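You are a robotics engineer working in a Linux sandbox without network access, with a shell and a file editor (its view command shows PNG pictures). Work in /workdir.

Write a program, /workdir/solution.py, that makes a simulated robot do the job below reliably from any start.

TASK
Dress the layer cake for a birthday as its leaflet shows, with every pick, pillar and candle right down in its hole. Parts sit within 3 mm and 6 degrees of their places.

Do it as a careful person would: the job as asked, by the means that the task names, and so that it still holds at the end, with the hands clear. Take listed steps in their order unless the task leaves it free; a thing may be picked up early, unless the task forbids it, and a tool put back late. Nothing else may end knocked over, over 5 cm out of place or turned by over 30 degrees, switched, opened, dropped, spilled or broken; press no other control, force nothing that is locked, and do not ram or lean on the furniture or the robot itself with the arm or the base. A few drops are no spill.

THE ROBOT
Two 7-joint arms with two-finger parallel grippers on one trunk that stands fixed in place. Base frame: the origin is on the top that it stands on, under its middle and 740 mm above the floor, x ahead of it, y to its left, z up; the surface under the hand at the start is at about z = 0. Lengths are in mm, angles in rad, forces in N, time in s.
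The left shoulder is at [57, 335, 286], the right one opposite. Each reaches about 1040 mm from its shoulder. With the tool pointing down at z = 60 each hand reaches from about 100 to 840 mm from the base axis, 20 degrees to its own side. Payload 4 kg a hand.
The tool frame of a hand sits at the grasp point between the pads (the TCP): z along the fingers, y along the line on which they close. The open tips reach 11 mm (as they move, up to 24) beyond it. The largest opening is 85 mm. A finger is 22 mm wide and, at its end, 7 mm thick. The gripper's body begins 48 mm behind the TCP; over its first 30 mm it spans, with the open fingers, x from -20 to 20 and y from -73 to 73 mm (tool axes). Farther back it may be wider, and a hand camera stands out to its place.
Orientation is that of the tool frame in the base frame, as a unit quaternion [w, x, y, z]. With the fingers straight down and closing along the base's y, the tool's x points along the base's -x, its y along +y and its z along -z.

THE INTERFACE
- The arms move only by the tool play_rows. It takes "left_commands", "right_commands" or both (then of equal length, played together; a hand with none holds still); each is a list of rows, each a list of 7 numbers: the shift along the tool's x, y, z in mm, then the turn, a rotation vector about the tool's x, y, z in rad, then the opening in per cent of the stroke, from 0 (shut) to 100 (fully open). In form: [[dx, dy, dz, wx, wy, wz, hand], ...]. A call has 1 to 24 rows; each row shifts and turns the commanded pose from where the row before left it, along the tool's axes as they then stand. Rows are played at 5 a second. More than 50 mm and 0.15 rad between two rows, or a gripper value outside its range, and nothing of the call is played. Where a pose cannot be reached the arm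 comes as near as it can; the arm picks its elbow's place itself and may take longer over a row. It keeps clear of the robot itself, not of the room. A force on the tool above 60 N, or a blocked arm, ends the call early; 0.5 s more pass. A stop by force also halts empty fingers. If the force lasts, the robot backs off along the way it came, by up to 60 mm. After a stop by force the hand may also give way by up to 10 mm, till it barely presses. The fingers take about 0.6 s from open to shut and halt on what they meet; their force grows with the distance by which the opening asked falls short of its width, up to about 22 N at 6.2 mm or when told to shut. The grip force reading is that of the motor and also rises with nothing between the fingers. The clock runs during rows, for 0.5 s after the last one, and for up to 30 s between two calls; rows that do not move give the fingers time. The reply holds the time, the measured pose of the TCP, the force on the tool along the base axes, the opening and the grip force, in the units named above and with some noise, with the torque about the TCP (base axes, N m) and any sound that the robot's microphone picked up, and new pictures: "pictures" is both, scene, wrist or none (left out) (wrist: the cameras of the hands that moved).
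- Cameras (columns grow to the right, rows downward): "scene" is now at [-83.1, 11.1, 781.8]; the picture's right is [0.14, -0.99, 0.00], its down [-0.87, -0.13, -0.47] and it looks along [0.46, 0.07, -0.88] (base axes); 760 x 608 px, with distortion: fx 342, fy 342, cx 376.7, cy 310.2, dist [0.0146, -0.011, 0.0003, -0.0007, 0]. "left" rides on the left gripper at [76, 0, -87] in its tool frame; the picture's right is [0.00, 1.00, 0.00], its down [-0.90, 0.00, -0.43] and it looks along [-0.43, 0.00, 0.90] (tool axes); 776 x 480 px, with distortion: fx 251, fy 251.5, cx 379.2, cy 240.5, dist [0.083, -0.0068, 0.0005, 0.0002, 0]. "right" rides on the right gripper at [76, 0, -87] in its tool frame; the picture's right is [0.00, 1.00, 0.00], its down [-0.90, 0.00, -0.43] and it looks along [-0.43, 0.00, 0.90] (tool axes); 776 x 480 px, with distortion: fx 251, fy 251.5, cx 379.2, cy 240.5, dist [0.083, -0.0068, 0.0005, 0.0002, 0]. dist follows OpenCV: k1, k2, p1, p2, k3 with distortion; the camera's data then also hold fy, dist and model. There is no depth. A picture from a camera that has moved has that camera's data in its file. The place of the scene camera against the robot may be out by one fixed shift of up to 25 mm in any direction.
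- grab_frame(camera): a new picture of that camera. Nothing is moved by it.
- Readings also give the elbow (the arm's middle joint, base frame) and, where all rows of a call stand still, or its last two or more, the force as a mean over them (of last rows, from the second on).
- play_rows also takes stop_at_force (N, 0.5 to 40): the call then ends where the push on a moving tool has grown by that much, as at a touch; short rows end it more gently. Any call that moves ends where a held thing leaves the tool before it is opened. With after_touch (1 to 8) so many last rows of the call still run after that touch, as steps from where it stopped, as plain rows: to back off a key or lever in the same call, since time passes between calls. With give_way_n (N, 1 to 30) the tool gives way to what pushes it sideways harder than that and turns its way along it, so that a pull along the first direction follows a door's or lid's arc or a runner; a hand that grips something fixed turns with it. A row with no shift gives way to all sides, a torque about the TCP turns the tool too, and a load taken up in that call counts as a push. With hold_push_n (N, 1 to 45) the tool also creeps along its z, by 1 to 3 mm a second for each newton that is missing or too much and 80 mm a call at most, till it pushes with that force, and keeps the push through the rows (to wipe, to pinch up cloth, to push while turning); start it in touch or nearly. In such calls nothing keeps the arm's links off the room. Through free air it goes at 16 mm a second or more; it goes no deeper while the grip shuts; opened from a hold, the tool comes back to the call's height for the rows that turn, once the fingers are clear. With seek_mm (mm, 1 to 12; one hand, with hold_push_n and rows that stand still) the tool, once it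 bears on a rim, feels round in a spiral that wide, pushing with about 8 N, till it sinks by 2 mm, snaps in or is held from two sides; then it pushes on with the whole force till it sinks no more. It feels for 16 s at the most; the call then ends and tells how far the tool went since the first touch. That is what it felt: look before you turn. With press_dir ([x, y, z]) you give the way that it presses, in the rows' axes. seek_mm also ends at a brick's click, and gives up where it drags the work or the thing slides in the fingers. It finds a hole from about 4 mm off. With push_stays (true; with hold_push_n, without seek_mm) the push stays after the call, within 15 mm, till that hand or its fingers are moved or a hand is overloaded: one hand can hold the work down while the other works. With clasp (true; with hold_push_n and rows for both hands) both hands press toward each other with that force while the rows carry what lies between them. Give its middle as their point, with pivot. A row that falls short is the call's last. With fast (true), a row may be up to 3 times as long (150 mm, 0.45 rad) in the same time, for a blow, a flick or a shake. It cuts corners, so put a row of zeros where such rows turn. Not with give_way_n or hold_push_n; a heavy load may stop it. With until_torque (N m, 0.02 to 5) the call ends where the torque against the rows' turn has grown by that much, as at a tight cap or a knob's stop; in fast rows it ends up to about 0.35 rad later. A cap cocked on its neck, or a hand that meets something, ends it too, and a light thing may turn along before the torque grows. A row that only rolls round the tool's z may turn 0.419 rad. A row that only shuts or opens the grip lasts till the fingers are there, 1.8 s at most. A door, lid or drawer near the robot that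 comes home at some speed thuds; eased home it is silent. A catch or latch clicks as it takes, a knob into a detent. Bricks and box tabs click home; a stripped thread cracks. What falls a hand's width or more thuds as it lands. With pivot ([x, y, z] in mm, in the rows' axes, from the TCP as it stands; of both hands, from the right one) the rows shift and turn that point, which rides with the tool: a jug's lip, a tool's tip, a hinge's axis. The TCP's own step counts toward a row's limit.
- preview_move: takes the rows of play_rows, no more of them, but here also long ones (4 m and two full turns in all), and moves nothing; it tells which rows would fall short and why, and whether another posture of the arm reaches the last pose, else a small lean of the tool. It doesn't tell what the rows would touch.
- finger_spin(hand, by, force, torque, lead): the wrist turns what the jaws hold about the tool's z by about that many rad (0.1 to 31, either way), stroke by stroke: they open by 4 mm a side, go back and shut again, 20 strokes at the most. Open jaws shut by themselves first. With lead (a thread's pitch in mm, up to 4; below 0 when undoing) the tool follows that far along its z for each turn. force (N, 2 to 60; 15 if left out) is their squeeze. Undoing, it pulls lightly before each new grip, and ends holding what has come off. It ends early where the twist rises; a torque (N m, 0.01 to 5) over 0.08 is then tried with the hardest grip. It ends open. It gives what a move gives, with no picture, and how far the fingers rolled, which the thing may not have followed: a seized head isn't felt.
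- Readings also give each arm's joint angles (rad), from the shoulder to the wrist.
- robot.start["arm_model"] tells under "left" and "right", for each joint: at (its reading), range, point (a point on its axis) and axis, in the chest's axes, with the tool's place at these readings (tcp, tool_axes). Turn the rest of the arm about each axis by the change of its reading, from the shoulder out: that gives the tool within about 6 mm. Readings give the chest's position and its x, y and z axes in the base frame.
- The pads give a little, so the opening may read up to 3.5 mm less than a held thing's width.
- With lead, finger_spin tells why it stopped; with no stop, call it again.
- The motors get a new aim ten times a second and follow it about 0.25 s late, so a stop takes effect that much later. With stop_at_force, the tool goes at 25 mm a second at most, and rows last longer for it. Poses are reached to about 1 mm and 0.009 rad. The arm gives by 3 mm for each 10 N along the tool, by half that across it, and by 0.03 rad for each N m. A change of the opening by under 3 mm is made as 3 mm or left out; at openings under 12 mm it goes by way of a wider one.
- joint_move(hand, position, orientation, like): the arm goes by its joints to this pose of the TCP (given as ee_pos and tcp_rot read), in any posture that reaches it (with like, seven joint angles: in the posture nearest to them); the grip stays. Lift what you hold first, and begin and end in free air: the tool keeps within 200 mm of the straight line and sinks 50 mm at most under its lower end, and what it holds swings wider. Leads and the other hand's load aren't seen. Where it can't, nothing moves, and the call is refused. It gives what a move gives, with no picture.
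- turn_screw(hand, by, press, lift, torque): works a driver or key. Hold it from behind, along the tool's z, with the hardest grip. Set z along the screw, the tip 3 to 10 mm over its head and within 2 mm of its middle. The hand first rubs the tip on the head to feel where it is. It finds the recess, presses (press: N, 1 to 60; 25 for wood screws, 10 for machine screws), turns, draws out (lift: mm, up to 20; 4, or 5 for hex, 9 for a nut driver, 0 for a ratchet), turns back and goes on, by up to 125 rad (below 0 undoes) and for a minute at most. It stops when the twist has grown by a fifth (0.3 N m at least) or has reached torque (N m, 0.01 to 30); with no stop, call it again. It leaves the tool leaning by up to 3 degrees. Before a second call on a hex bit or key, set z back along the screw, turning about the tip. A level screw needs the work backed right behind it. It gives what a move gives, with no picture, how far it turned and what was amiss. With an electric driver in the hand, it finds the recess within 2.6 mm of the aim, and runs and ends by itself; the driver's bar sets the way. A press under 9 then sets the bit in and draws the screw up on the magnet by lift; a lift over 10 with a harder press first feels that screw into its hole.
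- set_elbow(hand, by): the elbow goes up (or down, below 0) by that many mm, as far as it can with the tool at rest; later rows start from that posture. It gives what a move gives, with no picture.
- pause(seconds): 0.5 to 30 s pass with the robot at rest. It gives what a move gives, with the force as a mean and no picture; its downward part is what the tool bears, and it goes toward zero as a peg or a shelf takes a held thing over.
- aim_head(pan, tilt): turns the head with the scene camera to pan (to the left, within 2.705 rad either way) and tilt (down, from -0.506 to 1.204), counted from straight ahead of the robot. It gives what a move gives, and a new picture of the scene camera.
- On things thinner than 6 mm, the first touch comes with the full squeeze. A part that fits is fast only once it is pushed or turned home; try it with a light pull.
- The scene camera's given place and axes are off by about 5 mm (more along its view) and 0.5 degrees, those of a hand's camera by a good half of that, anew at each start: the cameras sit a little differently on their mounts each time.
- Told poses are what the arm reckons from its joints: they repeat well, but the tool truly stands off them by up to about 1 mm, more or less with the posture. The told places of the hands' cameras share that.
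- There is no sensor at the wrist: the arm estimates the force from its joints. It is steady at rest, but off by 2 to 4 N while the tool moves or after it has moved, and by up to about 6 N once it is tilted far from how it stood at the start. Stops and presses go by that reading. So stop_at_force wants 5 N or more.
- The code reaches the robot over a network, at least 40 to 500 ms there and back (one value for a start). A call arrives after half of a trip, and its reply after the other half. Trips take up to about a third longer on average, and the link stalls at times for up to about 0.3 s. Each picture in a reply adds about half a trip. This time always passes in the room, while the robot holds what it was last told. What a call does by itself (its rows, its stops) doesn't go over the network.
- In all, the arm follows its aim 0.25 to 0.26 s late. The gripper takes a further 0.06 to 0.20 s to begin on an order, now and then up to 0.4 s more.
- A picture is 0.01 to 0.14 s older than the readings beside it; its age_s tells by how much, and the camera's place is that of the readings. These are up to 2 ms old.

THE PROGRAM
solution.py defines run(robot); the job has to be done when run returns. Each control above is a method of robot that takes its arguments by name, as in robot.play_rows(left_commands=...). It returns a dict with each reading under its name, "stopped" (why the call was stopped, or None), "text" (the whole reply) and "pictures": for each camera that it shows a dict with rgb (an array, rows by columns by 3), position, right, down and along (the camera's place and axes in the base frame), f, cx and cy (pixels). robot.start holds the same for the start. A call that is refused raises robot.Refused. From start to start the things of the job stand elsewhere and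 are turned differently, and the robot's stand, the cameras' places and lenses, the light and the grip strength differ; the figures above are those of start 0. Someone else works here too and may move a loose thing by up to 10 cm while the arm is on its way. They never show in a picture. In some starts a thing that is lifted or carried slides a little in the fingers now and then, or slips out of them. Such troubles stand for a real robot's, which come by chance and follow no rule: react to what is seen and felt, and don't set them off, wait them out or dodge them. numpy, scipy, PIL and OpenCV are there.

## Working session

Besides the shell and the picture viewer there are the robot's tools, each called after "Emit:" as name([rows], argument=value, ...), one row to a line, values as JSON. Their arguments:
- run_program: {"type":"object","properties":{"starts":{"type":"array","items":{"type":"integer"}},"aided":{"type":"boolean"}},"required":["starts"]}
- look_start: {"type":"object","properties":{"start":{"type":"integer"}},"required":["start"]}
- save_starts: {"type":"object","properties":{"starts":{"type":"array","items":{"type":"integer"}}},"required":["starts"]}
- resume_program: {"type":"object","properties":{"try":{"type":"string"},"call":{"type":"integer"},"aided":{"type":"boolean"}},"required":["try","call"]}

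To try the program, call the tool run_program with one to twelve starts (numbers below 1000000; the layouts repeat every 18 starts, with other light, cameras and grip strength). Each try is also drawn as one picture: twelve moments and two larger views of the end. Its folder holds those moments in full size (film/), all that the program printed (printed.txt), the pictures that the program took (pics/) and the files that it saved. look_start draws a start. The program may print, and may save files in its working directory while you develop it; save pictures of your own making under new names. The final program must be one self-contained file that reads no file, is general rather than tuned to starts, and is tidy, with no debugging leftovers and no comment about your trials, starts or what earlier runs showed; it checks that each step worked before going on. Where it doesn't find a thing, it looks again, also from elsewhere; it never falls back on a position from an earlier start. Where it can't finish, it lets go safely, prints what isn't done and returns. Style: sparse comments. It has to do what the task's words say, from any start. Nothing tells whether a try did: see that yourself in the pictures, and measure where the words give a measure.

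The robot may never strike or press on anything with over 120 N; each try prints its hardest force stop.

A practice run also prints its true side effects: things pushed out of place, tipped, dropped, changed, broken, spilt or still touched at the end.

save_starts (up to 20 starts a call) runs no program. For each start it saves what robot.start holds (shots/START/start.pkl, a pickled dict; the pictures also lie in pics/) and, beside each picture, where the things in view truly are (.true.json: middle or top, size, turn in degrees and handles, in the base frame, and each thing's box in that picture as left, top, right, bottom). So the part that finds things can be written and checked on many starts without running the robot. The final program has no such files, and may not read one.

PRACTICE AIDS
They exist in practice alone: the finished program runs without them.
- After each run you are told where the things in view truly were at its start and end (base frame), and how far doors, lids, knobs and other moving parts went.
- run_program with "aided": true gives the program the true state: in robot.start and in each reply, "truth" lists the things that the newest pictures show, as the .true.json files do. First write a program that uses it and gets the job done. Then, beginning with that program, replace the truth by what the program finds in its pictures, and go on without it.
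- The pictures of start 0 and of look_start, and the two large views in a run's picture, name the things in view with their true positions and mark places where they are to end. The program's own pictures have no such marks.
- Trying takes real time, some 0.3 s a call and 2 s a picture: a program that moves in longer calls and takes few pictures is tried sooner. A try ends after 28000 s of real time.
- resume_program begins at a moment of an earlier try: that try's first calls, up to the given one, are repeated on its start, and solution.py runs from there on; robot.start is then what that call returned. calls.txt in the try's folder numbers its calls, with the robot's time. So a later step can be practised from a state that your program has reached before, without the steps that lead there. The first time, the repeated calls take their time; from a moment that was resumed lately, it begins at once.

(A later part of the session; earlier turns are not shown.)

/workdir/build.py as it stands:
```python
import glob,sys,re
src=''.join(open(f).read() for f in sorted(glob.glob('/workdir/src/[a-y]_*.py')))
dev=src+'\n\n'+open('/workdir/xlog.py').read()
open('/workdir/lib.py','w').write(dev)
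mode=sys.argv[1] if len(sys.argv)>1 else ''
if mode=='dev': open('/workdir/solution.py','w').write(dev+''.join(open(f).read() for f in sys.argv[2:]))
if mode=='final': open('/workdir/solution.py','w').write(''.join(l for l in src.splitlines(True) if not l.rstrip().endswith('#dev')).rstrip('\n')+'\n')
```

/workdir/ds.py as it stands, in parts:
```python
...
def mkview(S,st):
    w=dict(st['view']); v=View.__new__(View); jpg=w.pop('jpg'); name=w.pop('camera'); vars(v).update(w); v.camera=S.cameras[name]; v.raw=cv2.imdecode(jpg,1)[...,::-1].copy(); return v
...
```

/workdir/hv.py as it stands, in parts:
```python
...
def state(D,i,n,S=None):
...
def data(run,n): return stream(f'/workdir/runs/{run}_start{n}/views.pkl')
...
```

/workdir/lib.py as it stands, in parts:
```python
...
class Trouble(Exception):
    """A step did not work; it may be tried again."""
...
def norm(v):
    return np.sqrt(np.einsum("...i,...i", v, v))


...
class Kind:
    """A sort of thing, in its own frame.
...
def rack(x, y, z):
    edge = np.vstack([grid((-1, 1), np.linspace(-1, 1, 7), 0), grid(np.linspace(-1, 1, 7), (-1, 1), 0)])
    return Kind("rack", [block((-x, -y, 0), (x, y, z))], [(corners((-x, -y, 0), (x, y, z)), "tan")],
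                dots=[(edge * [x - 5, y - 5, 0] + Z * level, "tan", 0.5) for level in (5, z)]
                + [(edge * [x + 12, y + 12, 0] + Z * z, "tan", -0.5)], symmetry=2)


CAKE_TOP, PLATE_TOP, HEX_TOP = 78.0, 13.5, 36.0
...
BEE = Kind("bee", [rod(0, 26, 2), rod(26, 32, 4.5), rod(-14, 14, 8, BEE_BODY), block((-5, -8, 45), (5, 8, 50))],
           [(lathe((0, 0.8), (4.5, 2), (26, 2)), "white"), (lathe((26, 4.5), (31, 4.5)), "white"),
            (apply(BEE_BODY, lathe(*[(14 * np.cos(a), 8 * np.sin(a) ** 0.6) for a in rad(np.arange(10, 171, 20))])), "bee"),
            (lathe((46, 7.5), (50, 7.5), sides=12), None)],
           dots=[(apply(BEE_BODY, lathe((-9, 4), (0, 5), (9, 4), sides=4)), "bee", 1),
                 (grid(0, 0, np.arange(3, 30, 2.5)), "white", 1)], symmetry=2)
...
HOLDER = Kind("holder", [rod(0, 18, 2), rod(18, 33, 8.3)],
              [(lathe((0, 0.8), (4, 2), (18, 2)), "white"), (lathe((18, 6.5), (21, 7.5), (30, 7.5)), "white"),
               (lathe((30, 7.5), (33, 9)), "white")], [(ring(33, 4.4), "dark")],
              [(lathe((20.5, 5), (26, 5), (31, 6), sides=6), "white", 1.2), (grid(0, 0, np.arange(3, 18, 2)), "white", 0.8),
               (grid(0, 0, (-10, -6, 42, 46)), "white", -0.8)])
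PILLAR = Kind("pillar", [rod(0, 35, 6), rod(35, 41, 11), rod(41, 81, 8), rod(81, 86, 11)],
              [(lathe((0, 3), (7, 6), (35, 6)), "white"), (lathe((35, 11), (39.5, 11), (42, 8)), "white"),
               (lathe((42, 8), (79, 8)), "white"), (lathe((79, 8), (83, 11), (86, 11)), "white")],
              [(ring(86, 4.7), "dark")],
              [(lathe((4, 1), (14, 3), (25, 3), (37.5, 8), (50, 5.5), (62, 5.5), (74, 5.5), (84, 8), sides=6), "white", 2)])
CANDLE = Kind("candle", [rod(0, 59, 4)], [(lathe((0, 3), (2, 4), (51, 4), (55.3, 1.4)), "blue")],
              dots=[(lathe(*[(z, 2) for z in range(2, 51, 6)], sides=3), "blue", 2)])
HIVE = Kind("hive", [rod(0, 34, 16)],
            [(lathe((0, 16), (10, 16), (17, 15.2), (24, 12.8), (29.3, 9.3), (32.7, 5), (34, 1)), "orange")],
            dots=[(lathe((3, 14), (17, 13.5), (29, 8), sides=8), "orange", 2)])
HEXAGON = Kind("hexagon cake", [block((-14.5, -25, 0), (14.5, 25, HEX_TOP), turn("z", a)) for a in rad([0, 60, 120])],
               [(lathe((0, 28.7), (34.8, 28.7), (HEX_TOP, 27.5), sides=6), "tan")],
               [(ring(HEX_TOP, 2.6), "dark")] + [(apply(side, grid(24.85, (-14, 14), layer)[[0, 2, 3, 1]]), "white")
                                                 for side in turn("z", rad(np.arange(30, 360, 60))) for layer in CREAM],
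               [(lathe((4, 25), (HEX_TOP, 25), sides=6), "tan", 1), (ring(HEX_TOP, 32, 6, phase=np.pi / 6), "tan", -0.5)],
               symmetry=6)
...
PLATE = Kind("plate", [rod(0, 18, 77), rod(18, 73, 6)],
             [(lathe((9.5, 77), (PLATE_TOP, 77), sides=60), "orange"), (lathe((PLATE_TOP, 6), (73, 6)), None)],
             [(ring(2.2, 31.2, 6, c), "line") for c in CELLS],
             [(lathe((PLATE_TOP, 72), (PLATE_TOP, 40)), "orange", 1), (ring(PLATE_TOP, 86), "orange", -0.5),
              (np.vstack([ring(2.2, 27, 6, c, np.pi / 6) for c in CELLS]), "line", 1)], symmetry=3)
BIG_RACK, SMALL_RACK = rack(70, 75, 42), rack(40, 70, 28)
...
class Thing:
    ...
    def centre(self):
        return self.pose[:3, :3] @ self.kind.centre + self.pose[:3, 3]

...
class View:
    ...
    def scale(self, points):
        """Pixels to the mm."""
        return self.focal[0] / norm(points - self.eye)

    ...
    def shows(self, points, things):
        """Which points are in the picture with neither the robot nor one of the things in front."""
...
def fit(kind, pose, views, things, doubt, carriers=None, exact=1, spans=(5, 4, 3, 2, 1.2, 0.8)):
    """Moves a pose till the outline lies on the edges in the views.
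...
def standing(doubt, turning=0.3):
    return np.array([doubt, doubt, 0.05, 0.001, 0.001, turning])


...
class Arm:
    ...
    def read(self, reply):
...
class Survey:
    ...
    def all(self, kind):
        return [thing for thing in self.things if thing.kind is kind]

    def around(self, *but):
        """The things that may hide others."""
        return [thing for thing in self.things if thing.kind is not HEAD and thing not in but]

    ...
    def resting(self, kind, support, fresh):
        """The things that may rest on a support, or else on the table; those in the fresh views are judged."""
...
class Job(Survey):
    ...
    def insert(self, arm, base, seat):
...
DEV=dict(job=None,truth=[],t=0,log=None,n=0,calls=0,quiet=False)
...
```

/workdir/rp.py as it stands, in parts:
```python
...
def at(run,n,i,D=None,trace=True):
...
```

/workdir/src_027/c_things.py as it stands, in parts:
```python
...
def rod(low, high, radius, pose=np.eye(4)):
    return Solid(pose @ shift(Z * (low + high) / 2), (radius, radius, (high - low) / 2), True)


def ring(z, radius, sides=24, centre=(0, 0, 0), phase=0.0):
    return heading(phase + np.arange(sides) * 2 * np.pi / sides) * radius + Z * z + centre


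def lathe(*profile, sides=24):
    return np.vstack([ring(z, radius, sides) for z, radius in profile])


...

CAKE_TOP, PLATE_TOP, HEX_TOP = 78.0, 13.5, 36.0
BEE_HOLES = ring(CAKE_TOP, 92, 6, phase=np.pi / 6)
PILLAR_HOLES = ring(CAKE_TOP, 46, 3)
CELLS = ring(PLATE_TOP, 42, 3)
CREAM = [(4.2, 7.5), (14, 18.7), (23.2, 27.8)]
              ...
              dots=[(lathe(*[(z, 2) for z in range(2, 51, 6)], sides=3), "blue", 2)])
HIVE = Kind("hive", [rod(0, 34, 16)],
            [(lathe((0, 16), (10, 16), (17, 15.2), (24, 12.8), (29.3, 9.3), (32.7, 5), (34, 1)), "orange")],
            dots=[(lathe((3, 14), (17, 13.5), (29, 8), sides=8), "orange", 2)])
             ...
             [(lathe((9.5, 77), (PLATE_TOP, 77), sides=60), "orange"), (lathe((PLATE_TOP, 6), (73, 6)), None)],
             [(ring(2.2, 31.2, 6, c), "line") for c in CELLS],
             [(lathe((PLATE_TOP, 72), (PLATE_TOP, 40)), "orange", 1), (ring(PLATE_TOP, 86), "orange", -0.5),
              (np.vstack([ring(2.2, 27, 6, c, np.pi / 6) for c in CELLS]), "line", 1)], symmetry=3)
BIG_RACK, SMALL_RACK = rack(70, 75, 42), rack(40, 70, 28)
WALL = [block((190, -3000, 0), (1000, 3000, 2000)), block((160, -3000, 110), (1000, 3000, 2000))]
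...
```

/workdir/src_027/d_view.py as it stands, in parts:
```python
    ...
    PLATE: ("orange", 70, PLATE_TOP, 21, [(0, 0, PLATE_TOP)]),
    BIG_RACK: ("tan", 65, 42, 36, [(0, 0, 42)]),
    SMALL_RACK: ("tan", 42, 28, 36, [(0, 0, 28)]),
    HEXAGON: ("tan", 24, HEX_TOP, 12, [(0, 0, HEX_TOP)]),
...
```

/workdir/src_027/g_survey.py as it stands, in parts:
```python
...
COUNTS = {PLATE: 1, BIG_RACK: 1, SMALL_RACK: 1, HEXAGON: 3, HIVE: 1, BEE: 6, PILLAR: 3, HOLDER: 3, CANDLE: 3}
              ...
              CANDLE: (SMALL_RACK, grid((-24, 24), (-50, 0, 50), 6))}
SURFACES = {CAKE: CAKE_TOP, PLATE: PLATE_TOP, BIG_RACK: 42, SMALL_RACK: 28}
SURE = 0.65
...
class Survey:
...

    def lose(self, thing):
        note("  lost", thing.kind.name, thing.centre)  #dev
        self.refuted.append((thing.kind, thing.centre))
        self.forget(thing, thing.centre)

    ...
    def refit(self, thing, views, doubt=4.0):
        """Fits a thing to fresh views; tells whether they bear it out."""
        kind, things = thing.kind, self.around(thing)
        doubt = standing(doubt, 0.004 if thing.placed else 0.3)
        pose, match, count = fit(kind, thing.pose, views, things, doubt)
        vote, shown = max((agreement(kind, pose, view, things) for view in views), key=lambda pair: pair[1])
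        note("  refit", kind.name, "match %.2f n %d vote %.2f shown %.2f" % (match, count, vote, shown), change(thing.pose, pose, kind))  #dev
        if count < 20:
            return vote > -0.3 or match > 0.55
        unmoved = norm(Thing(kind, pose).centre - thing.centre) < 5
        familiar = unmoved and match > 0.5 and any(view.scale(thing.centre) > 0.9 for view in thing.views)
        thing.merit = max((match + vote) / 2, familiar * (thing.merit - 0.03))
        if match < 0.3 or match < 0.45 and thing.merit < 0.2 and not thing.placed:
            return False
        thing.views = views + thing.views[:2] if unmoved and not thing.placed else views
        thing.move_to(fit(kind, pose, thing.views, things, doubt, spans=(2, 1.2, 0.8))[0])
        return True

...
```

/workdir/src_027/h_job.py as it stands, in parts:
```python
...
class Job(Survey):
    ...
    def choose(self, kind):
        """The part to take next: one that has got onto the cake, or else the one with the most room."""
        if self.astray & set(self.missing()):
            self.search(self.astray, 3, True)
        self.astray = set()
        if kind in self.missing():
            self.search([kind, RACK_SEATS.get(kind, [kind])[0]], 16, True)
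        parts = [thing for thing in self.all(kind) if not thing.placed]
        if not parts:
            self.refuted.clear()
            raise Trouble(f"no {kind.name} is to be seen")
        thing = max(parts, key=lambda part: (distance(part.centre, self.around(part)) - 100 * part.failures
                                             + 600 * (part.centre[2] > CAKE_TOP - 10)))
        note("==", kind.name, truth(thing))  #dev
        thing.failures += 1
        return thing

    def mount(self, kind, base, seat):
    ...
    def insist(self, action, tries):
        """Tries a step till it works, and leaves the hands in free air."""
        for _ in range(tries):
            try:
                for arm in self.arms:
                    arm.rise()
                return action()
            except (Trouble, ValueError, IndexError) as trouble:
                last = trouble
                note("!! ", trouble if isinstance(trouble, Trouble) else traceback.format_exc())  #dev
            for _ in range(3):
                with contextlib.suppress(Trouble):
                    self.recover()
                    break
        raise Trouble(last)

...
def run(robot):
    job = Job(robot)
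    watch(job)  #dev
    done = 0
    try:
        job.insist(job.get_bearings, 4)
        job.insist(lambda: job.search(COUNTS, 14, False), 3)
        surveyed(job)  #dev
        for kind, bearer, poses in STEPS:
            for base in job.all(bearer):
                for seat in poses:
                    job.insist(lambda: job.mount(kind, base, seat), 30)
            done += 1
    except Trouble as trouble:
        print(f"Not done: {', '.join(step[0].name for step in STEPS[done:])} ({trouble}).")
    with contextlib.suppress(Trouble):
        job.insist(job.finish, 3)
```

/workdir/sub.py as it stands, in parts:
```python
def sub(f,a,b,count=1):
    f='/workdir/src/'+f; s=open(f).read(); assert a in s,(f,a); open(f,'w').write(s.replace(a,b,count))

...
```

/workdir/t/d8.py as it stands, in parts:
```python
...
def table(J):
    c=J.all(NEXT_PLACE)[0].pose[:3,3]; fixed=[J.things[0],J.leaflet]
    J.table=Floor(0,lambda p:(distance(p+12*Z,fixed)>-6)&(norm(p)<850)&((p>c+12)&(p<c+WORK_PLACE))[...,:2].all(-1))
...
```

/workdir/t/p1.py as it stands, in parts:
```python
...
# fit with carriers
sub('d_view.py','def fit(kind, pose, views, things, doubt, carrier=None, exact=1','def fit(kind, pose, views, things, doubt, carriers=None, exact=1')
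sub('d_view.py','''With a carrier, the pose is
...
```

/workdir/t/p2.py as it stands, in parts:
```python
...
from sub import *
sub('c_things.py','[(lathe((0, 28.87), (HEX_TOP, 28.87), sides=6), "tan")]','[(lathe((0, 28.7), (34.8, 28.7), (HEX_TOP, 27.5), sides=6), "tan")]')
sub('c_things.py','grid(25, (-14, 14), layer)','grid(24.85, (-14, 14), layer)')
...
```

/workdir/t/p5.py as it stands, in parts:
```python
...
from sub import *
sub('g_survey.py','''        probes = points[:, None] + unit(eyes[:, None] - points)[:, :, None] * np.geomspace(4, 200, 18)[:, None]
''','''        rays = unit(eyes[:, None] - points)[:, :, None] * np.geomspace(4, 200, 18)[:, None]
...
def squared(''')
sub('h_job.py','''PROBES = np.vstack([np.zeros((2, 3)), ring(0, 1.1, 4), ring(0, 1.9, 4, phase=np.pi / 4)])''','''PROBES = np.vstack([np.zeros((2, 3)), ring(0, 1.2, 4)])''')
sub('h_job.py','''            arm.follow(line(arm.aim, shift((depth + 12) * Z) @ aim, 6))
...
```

```bash
cd /workdir && cat > t/s7.py <<'EOF'
import sys,glob,re,copy; sys.path.insert(0,'/workdir')
from hv import *
DEV['quiet']=True
runs=[('027',114),('027',115),('027',116),('027',118),('027',130),('027',131),('026',108),('026',109)]
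DD={r:data(*r) for r in runs}
def gather(name,kind,per=4,least=85,far=260,upright_only=True):
    out=[]
    for (run,n),D in DD.items():
        got=0; last=-99
        for i in range(14,len(D)):
            st=D[i]
            if st['view']['camera']=='scene' or i-last<7 or got>=per: continue
            for k,t in enumerate(st['things']):
                if t[0]!=name or t[2] or any(a['held']==k for a in st['arms']): continue
                told=st['view']['told']; c=t[1][:3,3]; loc=(c-told[:3,3])@told[:3,:3]
                if loc[2]<30 or norm(loc)>far or abs(loc[0])>0.7*loc[2] or not -.7<loc[1]/loc[2]<.1: continue
                S=state(D,i,n); th=S.things[k]; v=mkview(S,st)
                p,m,c=fit(kind,th.pose,[v],S.around(th),standing(3,0.05))
                if c<least or m<.4: continue
                v.camera=copy.deepcopy(v.camera); out.append((v,p,S.around(th))); got+=1; last=i; break
    return out
def score(K,G): return np.mean([fit(K,p,[v],th,standing(3,0.05))[1] for v,p,th in G])
def scaled(kind,r,z):
    f=lambda part:[(points*[r,r,z],*rest) for points,*rest in part]
    return Kind(kind.name,kind.solids,f(kind.hulls),f(kind.marks),kind.dots,kind.symmetry)
if __name__=='__main__':
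    np.set_printoptions(precision=3)
    G=gather('SMALL_RACK',SMALL_RACK); print([(z,round(score(rack(40,70,z),G),3)) for z in (24.5,25,25.5,26,26.5)])
    G=gather('BIG_RACK',BIG_RACK); print([(z,round(score(rack(70,75,z),G),3)) for z in (40.5,41,41.5)])
    for name,kind,least,dr,dz in(('HEXAGON',HEXAGON,60,.015,.025),('HIVE',HIVE,30,.03,.04),('PLATE',PLATE,200,.008,.06),('PILLAR',PILLAR,60,.04,.012),('HOLDER',HOLDER,35,.04,.025),('CANDLE',CANDLE,25,.07,.015),('BEE',BEE,40,.04,.02)):
        G=gather(name,kind,4,least,200); print(name,len(G),dr,dz)
        print(np.array([[score(scaled(kind,1+dr*a,1+dz*b),G) for b in range(-2,3)] for a in range(-2,3)]))
EOF
python t/s7.py
```

```text
[(24.5, np.float64(0.587)), (25, np.float64(0.65)), (25.5, np.float64(0.701)), (26, np.float64(0.723)), (26.5, np.float64(0.704))]
[(40.5, np.float64(0.645)), (41, np.float64(0.699)), (41.5, np.float64(0.705))]
HEXAGON 31 0.015 0.025
[[0.448 0.469 0.497 0.548 0.602]
 [0.493 0.561 0.632 0.68  0.69 ]
 [0.623 0.692 0.722 0.7   0.627]
 [0.706 0.717 0.675 0.583 0.477]
 [0.67  0.624 0.536 0.44  0.369]]
HIVE 9 0.03 0.04
[[0.328 0.32  0.283 0.284 0.414]
 [0.404 0.369 0.41  0.581 0.693]
 [0.502 0.586 0.751 0.853 0.83 ]
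 [0.711 0.831 0.886 0.81  0.651]
 [0.768 0.763 0.658 0.484 0.359]]
PLATE 1 0.008 0.06
[[0.426 0.499 0.548 0.562 0.534]
 [0.514 0.57  0.579 0.539 0.449]
 [0.591 0.595 0.548 0.447 0.343]
 [0.616 0.553 0.439 0.363 0.272]
 [0.56  0.44  0.415 0.325 0.202]]
PILLAR 21 0.04 0.012
[[0.379 0.404 0.436 0.473 0.484]
 [0.529 0.573 0.614 0.634 0.615]
 [0.674 0.706 0.715 0.695 0.637]
 [0.66  0.666 0.646 0.61  0.556]
 [0.544 0.531 0.513 0.467 0.441]]
HOLDER 32 0.04 0.025
[[0.549 0.586 0.624 0.641 0.638]
 [0.672 0.71  0.748 0.75  0.738]
 [0.779 0.82  0.836 0.823 0.789]
 [0.793 0.82  0.81  0.776 0.723]
 [0.713 0.707 0.681 0.633 0.576]]
CANDLE 32 0.07 0.015
[[0.517 0.543 0.556 0.579 0.594]
 [0.754 0.771 0.785 0.795 0.806]
 [0.884 0.88  0.868 0.853 0.835]
 [0.76  0.734 0.711 0.682 0.66 ]
 [0.539 0.524 0.506 0.489 0.47 ]]
BEE 32 0.04 0.02
[[0.72  0.733 0.733 0.728 0.718]
 [0.801 0.816 0.812 0.798 0.77 ]
 [0.823 0.821 0.803 0.773 0.743]
 [0.713 0.705 0.684 0.664 0.651]
 [0.598 0.594 0.589 0.577 0.567]]
```

```bash
cd /workdir && cat > /tmp/e1.py <<'EOF'
import sys; sys.path.insert(0,'/workdir')
from sub import sub
sub('c_things.py','CELLS = ring(PLATE_TOP, 42, 3)','CELLS = ring(PLATE_TOP, 41, 3)')
sub('c_things.py','[(ring(2.2, 31.2, 6, c), "line") for c in CELLS]','[(ring(1.5, 31.4, 6, c), "line") for c in CELLS]')
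sub('c_things.py','ring(2.2, 27, 6, c, np.pi / 6)','ring(1.5, 27.2, 6, c, np.pi / 6)')
sub('c_things.py','rack(70, 75, 42), rack(40, 70, 28)','rack(70, 75, BIG_RACK_TOP), rack(40, 70, SMALL_RACK_TOP)')
sub('c_things.py','CAKE_TOP, PLATE_TOP, HEX_TOP = 78.0, 13.5, 36.0','CAKE_TOP, PLATE_TOP, HEX_TOP, BIG_RACK_TOP, SMALL_RACK_TOP = 78.0, 13.5, 36.0, 41.2, 26.0')
sub('c_things.py','[rod(0, 34, 16)]','[rod(0, 34, 16.4)]')
sub('c_things.py','(0, 16), (10, 16), (17, 15.2), (24, 12.8), (29.3, 9.3), (32.7, 5), (34, 1)','(0, 16.4), (10, 16.4), (17, 15.6), (24, 13.1), (29.3, 9.5), (32.7, 5.1), (34, 1)')
sub('d_view.py','("tan", 65, 42, 36, [(0, 0, 42)])','("tan", 65, BIG_RACK_TOP, 36, [(0, 0, BIG_RACK_TOP)])')
sub('d_view.py','("tan", 42, 28, 36, [(0, 0, 28)])','("tan", 42, SMALL_RACK_TOP, 36, [(0, 0, SMALL_RACK_TOP)])')
sub('g_survey.py','BIG_RACK: 42, SMALL_RACK: 28}','BIG_RACK: BIG_RACK_TOP, SMALL_RACK: SMALL_RACK_TOP}')
sub('g_survey.py','''        if count < 20:
''','''        if count < 20 or thing.placed and shown < 0.5 and match < 0.3:
''')
sub('h_job.py','''            self.refuted.clear()
            raise Trouble(f"no {kind.name} is to be seen")
''','''            self.start_afresh()
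            raise Trouble(f"no {kind.name} is to be seen")
''')
sub('g_survey.py','''    def lose(self, thing):
''','''    def start_afresh(self):
        """Drops all that is believed about the loose things."""
        self.things[:] = [thing for thing in self.things if thing.placed or thing.kind not in COUNTS]
        self.refuted, self.astray = [], set(COUNTS)

    def lose(self, thing):
''')
EOF
python /tmp/e1.py && python build.py && cat > t/s8.py <<'EOF'
import sys; sys.path.insert(0,'/workdir/t')
from s7 import *
np.set_printoptions(precision=3)
for name,kind,least,dr,dz,far in(('PLATE',PLATE,200,.006,.04,260),('HIVE',HIVE,25,.015,.02,230)):
    G=gather(name,kind,4,least,far); print(name,len(G),dr,dz)
    print(np.array([[score(scaled(kind,1+dr*a,1+dz*b),G) for b in range(-2,3)] for a in range(-2,3)]))
    if kind is PLATE:
        print(np.array([[score(Kind("plate",PLATE.solids,[(lathe((z0, r), (PLATE_TOP, r), sides=60), "orange"),PLATE.hulls[1]],PLATE.marks,PLATE.dots,3),G) for r in (76,76.5,77,77.5,78)] for z0 in(8.5,9.5,10.5)]))
EOF
python t/s8.py
```

```text
PLATE 20 0.006 0.04
[[0.509 0.57  0.629 0.677 0.713]
 [0.634 0.684 0.721 0.74  0.742]
 [0.726 0.745 0.745 0.729 0.701]
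 [0.746 0.729 0.697 0.651 0.596]
 [0.694 0.649 0.592 0.536 0.481]]
[[0.678 0.725 0.74  0.702 0.633]
 [0.677 0.731 0.745 0.705 0.634]
 [0.674 0.733 0.751 0.71  0.637]]
HIVE 20 0.015 0.02
[[0.553 0.605 0.67  0.731 0.768]
 [0.677 0.735 0.791 0.824 0.824]
 [0.76  0.805 0.829 0.822 0.785]
 [0.771 0.784 0.772 0.731 0.666]
 [0.704 0.69  0.654 0.589 0.523]]
```

```bash
cd /workdir && cat > /tmp/e2.py <<'EOF'
import sys; sys.path.insert(0,'/workdir')
from sub import sub
sub('g_survey.py','''        """Drops all that is believed about the loose things."""
        self.things[:] = [thing for thing in self.things if thing.placed or thing.kind not in COUNTS]
''','''        """Drops all that is believed about the loose things on the table."""
        self.things[:] = [t for t in self.things if t.kind not in COUNTS or t.placed or t.centre[2] > CAKE_TOP - 10]
''')
sub('h_job.py','''        for _ in range(tries):
            try:
                for arm in self.arms:
''','''        for attempt in range(1, tries + 1):
            if attempt % 12 == 0:
                self.start_afresh()
            try:
                for arm in self.arms:
''')
sub('h_job.py','job.mount(kind, base, seat), 30)','job.mount(kind, base, seat), 35)')
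EOF
python /tmp/e2.py && python build.py && cat t/r1.py | head -40; (time python t/r1.py 0 114 115 > /tmp/a0.txt) 2>&1 | grep real; cat /tmp/a0.txt | cut -c1-200 | tail
```

```text
"""replay surveys: python t/r1.py part -> per run found things vs truth, and (match,vote) of all accepted candidates"""
import sys,glob,re,time; sys.path.insert(0,'/workdir')
from rp import *
runs=[(m[1],int(m[2])) for f in sorted(glob.glob('/workdir/runs/02[0456]_start*')+glob.glob('/workdir/runs/019_*')) for m in [re.search(r'(\d+)_start(\d+)',f)]]
part=int(sys.argv[1]); runs=runs[part::2]
if len(sys.argv)>2: runs=[r for r in runs if r[1] in map(int,sys.argv[2:])]
lib.DEV['quiet']=True
for run,n in runs:
    log=open(f"/workdir/runs/{run}_start{n}/log.txt").read().splitlines()
    if not any("SURVEYED" in l for l in log): continue
    last=int(next(l for l in log if 'SURVEYED' in l).split()[2]); first=int(next(l for l in log if 'cand' in l).split()[2])
    D=data(run,n); J=at(run,n,last-1,D); J.things[:]=[t for t in J.things if t.kind not in COUNTS]
    V=[mkview(J,D[i]) for i in range(last)]
    J.views=V[3:first]; J.find(False,len(J.views))
    for v in V[first:]:
        if v.camera.name!='scene': J.review(v); J.views.append(v); J.find(False,1)
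    T=truth(n%18); out=[]
    for t in J.things:
        if t.kind in COUNTS and t.kind not in STEMS or t.kind is HIVE: out.append('%s %.2f'%(t.kind.name[:2],t.merit))
        elif t.kind in COUNTS:
            e=min([norm(t.centre-x['centre']) for x in T if x['name'].split()[-1]==t.kind.name.split()[-1]]+[999])
            if t.kind in (PILLAR,HOLDER) or t.merit<.45:
                vs=J.best_views(t.centre,J.views); m=fit(t.kind,t.pose,vs,J.around(t),standing(2))[1] if vs else -1
                out.append('%s%s %.2f/m%.2f'%(t.kind.name[0],'' if e<12 else '!'+str(t.centre.round()),t.merit,m))
    print(run,n,[k.name for k in J.missing()],' '.join(out),flush=True)
real	0m0.700s
```

```bash
cd /workdir && sed -i 's/02\[0456\]_start/02[04567]_start/' t/r1.py && (python t/r1.py 0 > /tmp/a0.txt 2>&1 & python t/r1.py 1 > /tmp/a1.txt 2>&1; wait); cat /tmp/a0.txt /tmp/a1.txt | sort | cut -c1-230
```

```text
019 0 ['holder'] pl 0.70 ra 0.67 hi 0.80 he 0.74 he 0.66 he 0.64 ra 0.59 b![168.  21.  10.] 0.43/m0.67 p 0.68/m0.61 c 0.40/m0.86 p 0.77/m0.75 p 0.77/m0.70 h 0.55/m0.69 h 0.53/m0.65
019 1 [] pl 0.69 ra 0.62 hi 0.73 he 0.68 he 0.64 ra 0.62 he 0.54 p 0.72/m0.64 p 0.48/m0.52 h 0.71/m0.69 p 0.38/m0.60 h 0.70/m0.70 h 0.63/m0.71
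019 2 ['bee'] pl 0.75 ra 0.59 hi 0.78 ra 0.67 he 0.48 he 0.46 he 0.40 b 0.37/m0.67 p 0.63/m0.56 p 0.40/m0.41 h 0.44/m0.67 p 0.79/m0.79 h 0.67/m0.70 h 0.56/m0.57
019 3 [] pl 0.77 ra 0.66 hi 0.76 he 0.69 ra 0.61 he 0.61 he 0.52 p 0.61/m0.54 p 0.61/m0.60 h 0.53/m0.72 h 0.47/m0.75 b![327. 313.   6.] 0.40/m0.78 p 0.77/m0.67 h 0.76/m0.81
019 4 ['holder'] pl 0.62 ra 0.60 he 0.68 he 0.57 he 0.53 ra 0.46 p 0.74/m0.71 p 0.39/m-1.00 hi 0.66 h 0.33/m0.67 p 0.75/m-1.00
019 5 ['holder'] pl 0.68 ra 0.64 he 0.76 he 0.69 he 0.59 ra 0.57 hi 0.72 p 0.62/m0.57 p 0.63/m0.76 p 0.71/m0.65 h 0.62/m0.47 h 0.62/m0.84
020 10 [] ra 0.73 pl 0.69 he 0.76 hi 0.73 ra 0.64 he 0.63 he 0.58 p 0.72/m0.53 p 0.55/m0.52 h 0.65/m0.74 p 0.76/m0.68 h 0.66/m0.71 h 0.66/m0.66 b 0.36/m0.66
020 11 [] pl 0.75 ra 0.64 he 0.74 he 0.71 hi 0.70 ra 0.67 he 0.62 p 0.62/m0.57 p 0.47/m0.52 p 0.62/m0.73 h 0.77/m0.78 h 0.77/m0.80 h 0.72/m0.75
020 6 [] pl 0.75 ra 0.63 ra 0.65 he 0.63 he 0.56 he 0.54 p 0.71/m0.64 p 0.68/m0.82 p 0.42/m0.47 h 0.60/m0.70 h 0.65/m0.79 hi 0.63 h 0.70/m0.78
020 7 [] pl 0.73 ra 0.64 he 0.76 ra 0.68 he 0.68 he 0.62 p 0.67/m0.59 p 0.45/m0.59 p 0.37/m0.52 h 0.67/m0.72 hi 0.66 h 0.73/m0.73 h 0.42/m0.71 b![228. 134.   6.] 0.36/m0.65
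020 8 ['bee'] pl 0.65 ra 0.61 he 0.75 ra 0.71 he 0.69 he 0.55 p 0.55/m0.51 p 0.51/m0.46 h 0.70/m0.67 h 0.56/m0.81 h 0.58/m0.66 hi 0.74 b![214. 366.  18.] 0.45/m0.69 p 0.73/m0.68
024 12 ['plate', 'holder'] ra 0.59 he 0.69 ra 0.64 he 0.64 he 0.53 p 0.53/m0.60 p 0.49/m0.54 p 0.48/m0.73 hi 0.79 b![539. 348.  10.] 0.44/m0.78
024 13 ['bee'] pl 0.77 ra 0.64 he 0.71 ra 0.65 he 0.48 p 0.62/m0.65 p 0.49/m0.54 h 0.70/m0.81 hi 0.72 p 0.80/m0.66 he 0.47 h 0.64/m0.72 h 0.50/m0.59
024 14 [] pl 0.78 ra 0.60 hi 0.82 he 0.75 he 0.56 ra 0.44 p 0.70/m0.52 p 0.67/m0.69 h 0.67/m0.81 p 0.74/m0.75 he 0.67 h 0.44/m0.78 h 0.66/m0.77
024 15 ['bee'] pl 0.73 ra 0.58 hi 0.74 he 0.59 he 0.59 ra 0.54 he 0.48 p 0.76/m0.80 p 0.63/m0.51 h 0.53/m0.59 c 0.45/m0.81 b![414. 371.   9.] 0.42/m0.71 p 0.68/m0.74 h 0.64/m0.65 h 0.47/m0.64
024 16 ['bee'] ra 0.68 pl 0.63 he 0.73 he 0.68 hi 0.67 ra 0.49 p 0.70/m0.58 p 0.59/m0.51 h 0.75/m0.64 p 0.70/m0.73 h 0.65/m0.73 h 0.57/m0.68 he 0.73
024 17 [] pl 0.74 ra 0.69 he 0.68 he 0.68 he 0.66 ra 0.61 p 0.76/m0.67 p 0.72/m0.70 p![422. 359.  11.] 0.44/m0.45 b![227. 164.  10.] 0.39/m0.71 hi 0.77 h 0.69/m0.72 h 0.64/m0.70 h 0.53/m0.61
025 27 ['bee'] pl 0.78 ra 0.59 he 0.75 he 0.65 ra 0.58 p 0.64/m0.60 p 0.60/m0.68 h 0.70/m0.76 hi 0.81 he 0.63 h 0.40/m0.45 p 0.76/m0.65 b![260.  75.   4.] 0.43/m0.78 h 0.66/m0.78
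025 29 [] pl 0.76 ra 0.66 he 0.78 hi 0.75 he 0.71 ra 0.68 he 0.57 p 0.66/m0.62 p 0.60/m0.73 p 0.52/m0.57 h 0.72/m0.80 h 0.63/m0.57 h 0.60/m0.77
025 30 ['bee'] pl 0.73 ra 0.61 he 0.76 he 0.68 he 0.66 ra 0.62 p 0.73/m0.82 p 0.57/m0.61 p 0.45/m0.48 h 0.74/m0.82 c 0.37/m0.85 hi 0.69 h 0.73/m0.84 c 0.45/m0.82 h 0.67/m0.74
025 31 ['bee'] pl 0.80 ra 0.56 he 0.73 ra 0.66 he 0.66 p 0.65/m0.46 p 0.57/m0.45 h 0.67/m0.75 hi 0.78 p 0.78/m0.73 h 0.62/m0.71 h 0.45/m0.45 he 0.62
025 33 ['bee'] pl 0.72 ra 0.52 he 0.71 hi 0.68 ra 0.65 he 0.54 he 0.50 p 0.52/m0.44 h 0.69/m0.66 p 0.83/m0.77 p 0.69/m0.43 h 0.67/m0.44 h 0.67/m0.59
025 34 [] pl 0.71 ra 0.53 hi 0.76 he 0.73 ra 0.61 he 0.46 p 0.57/m0.48 p 0.54/m0.58 h 0.68/m0.75 c 0.40/m0.46 he 0.68 p 0.68/m0.72 h 0.54/m0.60 b![229. 231.  10.] 0.45/m0.75 h 0.48/m0.65
026 108 [] pl 0.71 ra 0.65 hi 0.82 ra 0.70 he 0.70 he 0.68 he 0.59 p 0.54/m0.50 p 0.81/m0.77 p 0.77/m0.71 h 0.61/m0.70 h 0.60/m0.69 h 0.56/m0.60
026 109 [] pl 0.68 ra 0.48 hi 0.82 he 0.71 he 0.64 ra 0.49 p 0.70/m0.61 p 0.56/m0.53 p 0.45/m0.55 h 0.67/m0.74 h 0.71/m0.77 he 0.73 h 0.47/m0.60
026 110 ['bee'] pl 0.80 ra 0.64 hi 0.81 he 0.68 ra 0.65 he 0.53 he 0.51 p 0.60/m0.65 p 0.57/m0.22 p 0.76/m0.67 h 0.64/m0.60 h 0.71/m0.81 h 0.53/m0.38 b![281. 166.   9.] 0.45/m0.69
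026 111 ['bee'] pl 0.81 ra 0.60 he 0.76 hi 0.75 he 0.68 he 0.62 p 0.64/m0.65 p 0.60/m0.62 ra 0.67 h 0.58/m0.73 h 0.58/m0.63 p 0.77/m0.70 h 0.73/m0.79
026 112 ['holder'] pl 0.73 ra 0.67 he 0.55 he 0.51 he 0.50 ra 0.44 p 0.54/m0.50 p 0.43/m0.56 h 0.58/m0.65 h 0.54/m0.49 b 0.43/m0.64 hi 0.46 p 0.71/m0.57
026 113 ['holder'] pl 0.77 ra 0.67 he 0.75 he 0.72 he 0.63 ra 0.62 hi 0.72 p 0.65/m0.55 p 0.63/m0.69 p 0.69/m0.73 h 0.70/m0.85 h 0.64/m0.69
027 114 ['candle'] pl 0.70 ra 0.66 he 0.64 he 0.51 he 0.48 ra 0.42 p 0.64/m0.58 p 0.63/m0.73 p 0.42/m0.58 h 0.48/m0.59 hi 0.64 h 0.67/m0.82 h 0.66/m0.74
027 115 ['bee', 'holder'] pl 0.73 ra 0.60 he 0.71 ra 0.70 he 0.51 he 0.49 p 0.63/m0.56 p 0.51/m0.46 p 0.43/m0.51 hi 0.68 h 0.66/m0.70
027 116 ['bee'] pl 0.69 ra 0.68 he 0.68 he 0.61 he 0.60 ra 0.54 p 0.61/m-1.00 p 0.45/m-1.00 h 0.55/m0.61 hi 0.68 h 0.72/m0.82 b 0.44/m0.73 p 0.58/m0.72 h 0.65/m0.74
027 118 [] pl 0.72 ra 0.68 he 0.71 he 0.71 he 0.66 ra 0.66 hi 0.78 p 0.71/m0.66 p 0.63/m0.58 h 0.57/m0.70 h 0.56/m0.60 p 0.75/m0.64 h 0.66/m0.66
027 130 [] pl 0.76 ra 0.64 he 0.69 he 0.67 ra 0.58 p 0.69/m0.68 p 0.52/m0.52 h 0.68/m0.68 c 0.41/m0.88 he 0.58 hi 0.76 p 0.77/m0.69 h 0.57/m0.61 h 0.50/m0.68
027 131 ['bee'] pl 0.64 ra 0.64 he 0.76 he 0.70 ra 0.60 hi 0.68 he 0.48 p 0.68/m0.57 p 0.65/m0.77 p 0.72/m0.68 h 0.61/m0.66 h 0.53/m0.57 h 0.41/m0.67
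```

```bash
cd /workdir && grep -E 'plate|SURVEYED' runs/024_start12/log.txt | head -8 | cut -c1-150; cat > t/s9.py <<'EOF'
import sys,glob,re,time; sys.path.insert(0,'/workdir')
from rp import *
run,n='024',12
log=open(f"/workdir/runs/{run}_start{n}/log.txt").read().splitlines()
last=int(next(l for l in log if 'SURVEYED' in l).split()[2]); first=int(next(l for l in log if 'cand' in l).split()[2])
D=data(run,n); J=at(run,n,last-1,D); pl=J.all(PLATE)[0]; print(pl.centre); J.things[:]=[t for t in J.things if t.kind not in COUNTS]
V=[mkview(J,D[i]) for i in range(last)]
J.views=V[3:first]
for l in J.resting(PLATE,None,len(J.views)): print(l.place,l.strength,l.merit)
for i,v in enumerate(V[first:]):
    if v.camera.name!='scene':
        J.views.append(v); print(i+first,[(l.place.round(),round(l.strength,2),round(l.merit,2)) for l in J.resting(PLATE,None,1)][:2], v.scale(pl.centre).round(2), v.shows(pl.centre+ring(-22,60,8),J.around()).mean())
EOF
python t/s9.py
```

```text
  59  32  15   explore [-215.  192.    7.] ['plate', 'hive', 'bee', 'pillar', 'holder']
  76  37  17   explore [-143.  297.    7.] ['plate', 'hive', 'bee', 'holder']
  86  40  19   explore [-173.  390.    7.] ['plate', 'hive', 'bee', 'holder']
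 100  44  21   explore [-200.  366.    7.] ['plate', 'hive', 'bee', 'holder']
 126  48  23   explore [304. 360.   9.] ['plate', 'hive', 'bee', 'holder']
 135  51  25   explore [  31. -231.   18.] ['plate', 'hive', 'bee', 'holder']
 154  57  27   explore [-179.  342.    7.] ['plate', 'bee', 'holder']
 178  64  29   explore [-221.  450.    7.] ['plate', 'bee', 'holder']Traceback (most recent call last):
  File "/workdir/t/s9.py", line 6, in <module>
    D=data(run,n); J=at(run,n,last-1,D); pl=J.all(PLATE)[0]; print(pl.centre); J.things[:]=[t for t in J.things if t.kind not in COUNTS]
                                            ~~~~~~~~~~~~^^^
IndexError: list index out of range
```

```bash
cd /workdir && sed -i "s/pl=J.all(PLATE)\[0\]; print(pl.centre)/c=[t for t in truth(n%18) if 'plate' in t['name']][0]; pl=Thing(PLATE,upright(*c['centre'][:2],0,0)); print(pl.centre)/" t/s9.py && python t/s9.py 2>&1 | cut -c1-220; grep -E 'plate' runs/024_start12/log.txt | grep -v explore | head -5 | cut -c1-150; grep -E 'cand plate' runs/025_start30/log.txt | head -3
```

```text
[643.  168.   36.5]
15 [] 0.27 0.0
17 [] 0.31 0.0
19 [] 0.29 0.0
21 [] 0.27 0.0
23 [] 0.74 0.0
25 [] 0.31 0.0
27 [] 0.28 0.375
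29 [] 0.26 0.0
31 [] 0.31 0.0
33 [] 0.28 0.0
35 [] 0.3 0.0
37 [] 0.99 0.25
39 [] 0.28 0.0
41 [] 0.38 0.0
 275  96  43 SURVEYED missing ['plate', 'holder'] cpu 98
  62  30  15   cand plate 0.7 [644. 170.  36.] 1.0
```

```bash
cd /workdir && python build.py dev && cp -r src src_028
```

```text
(no output)
```

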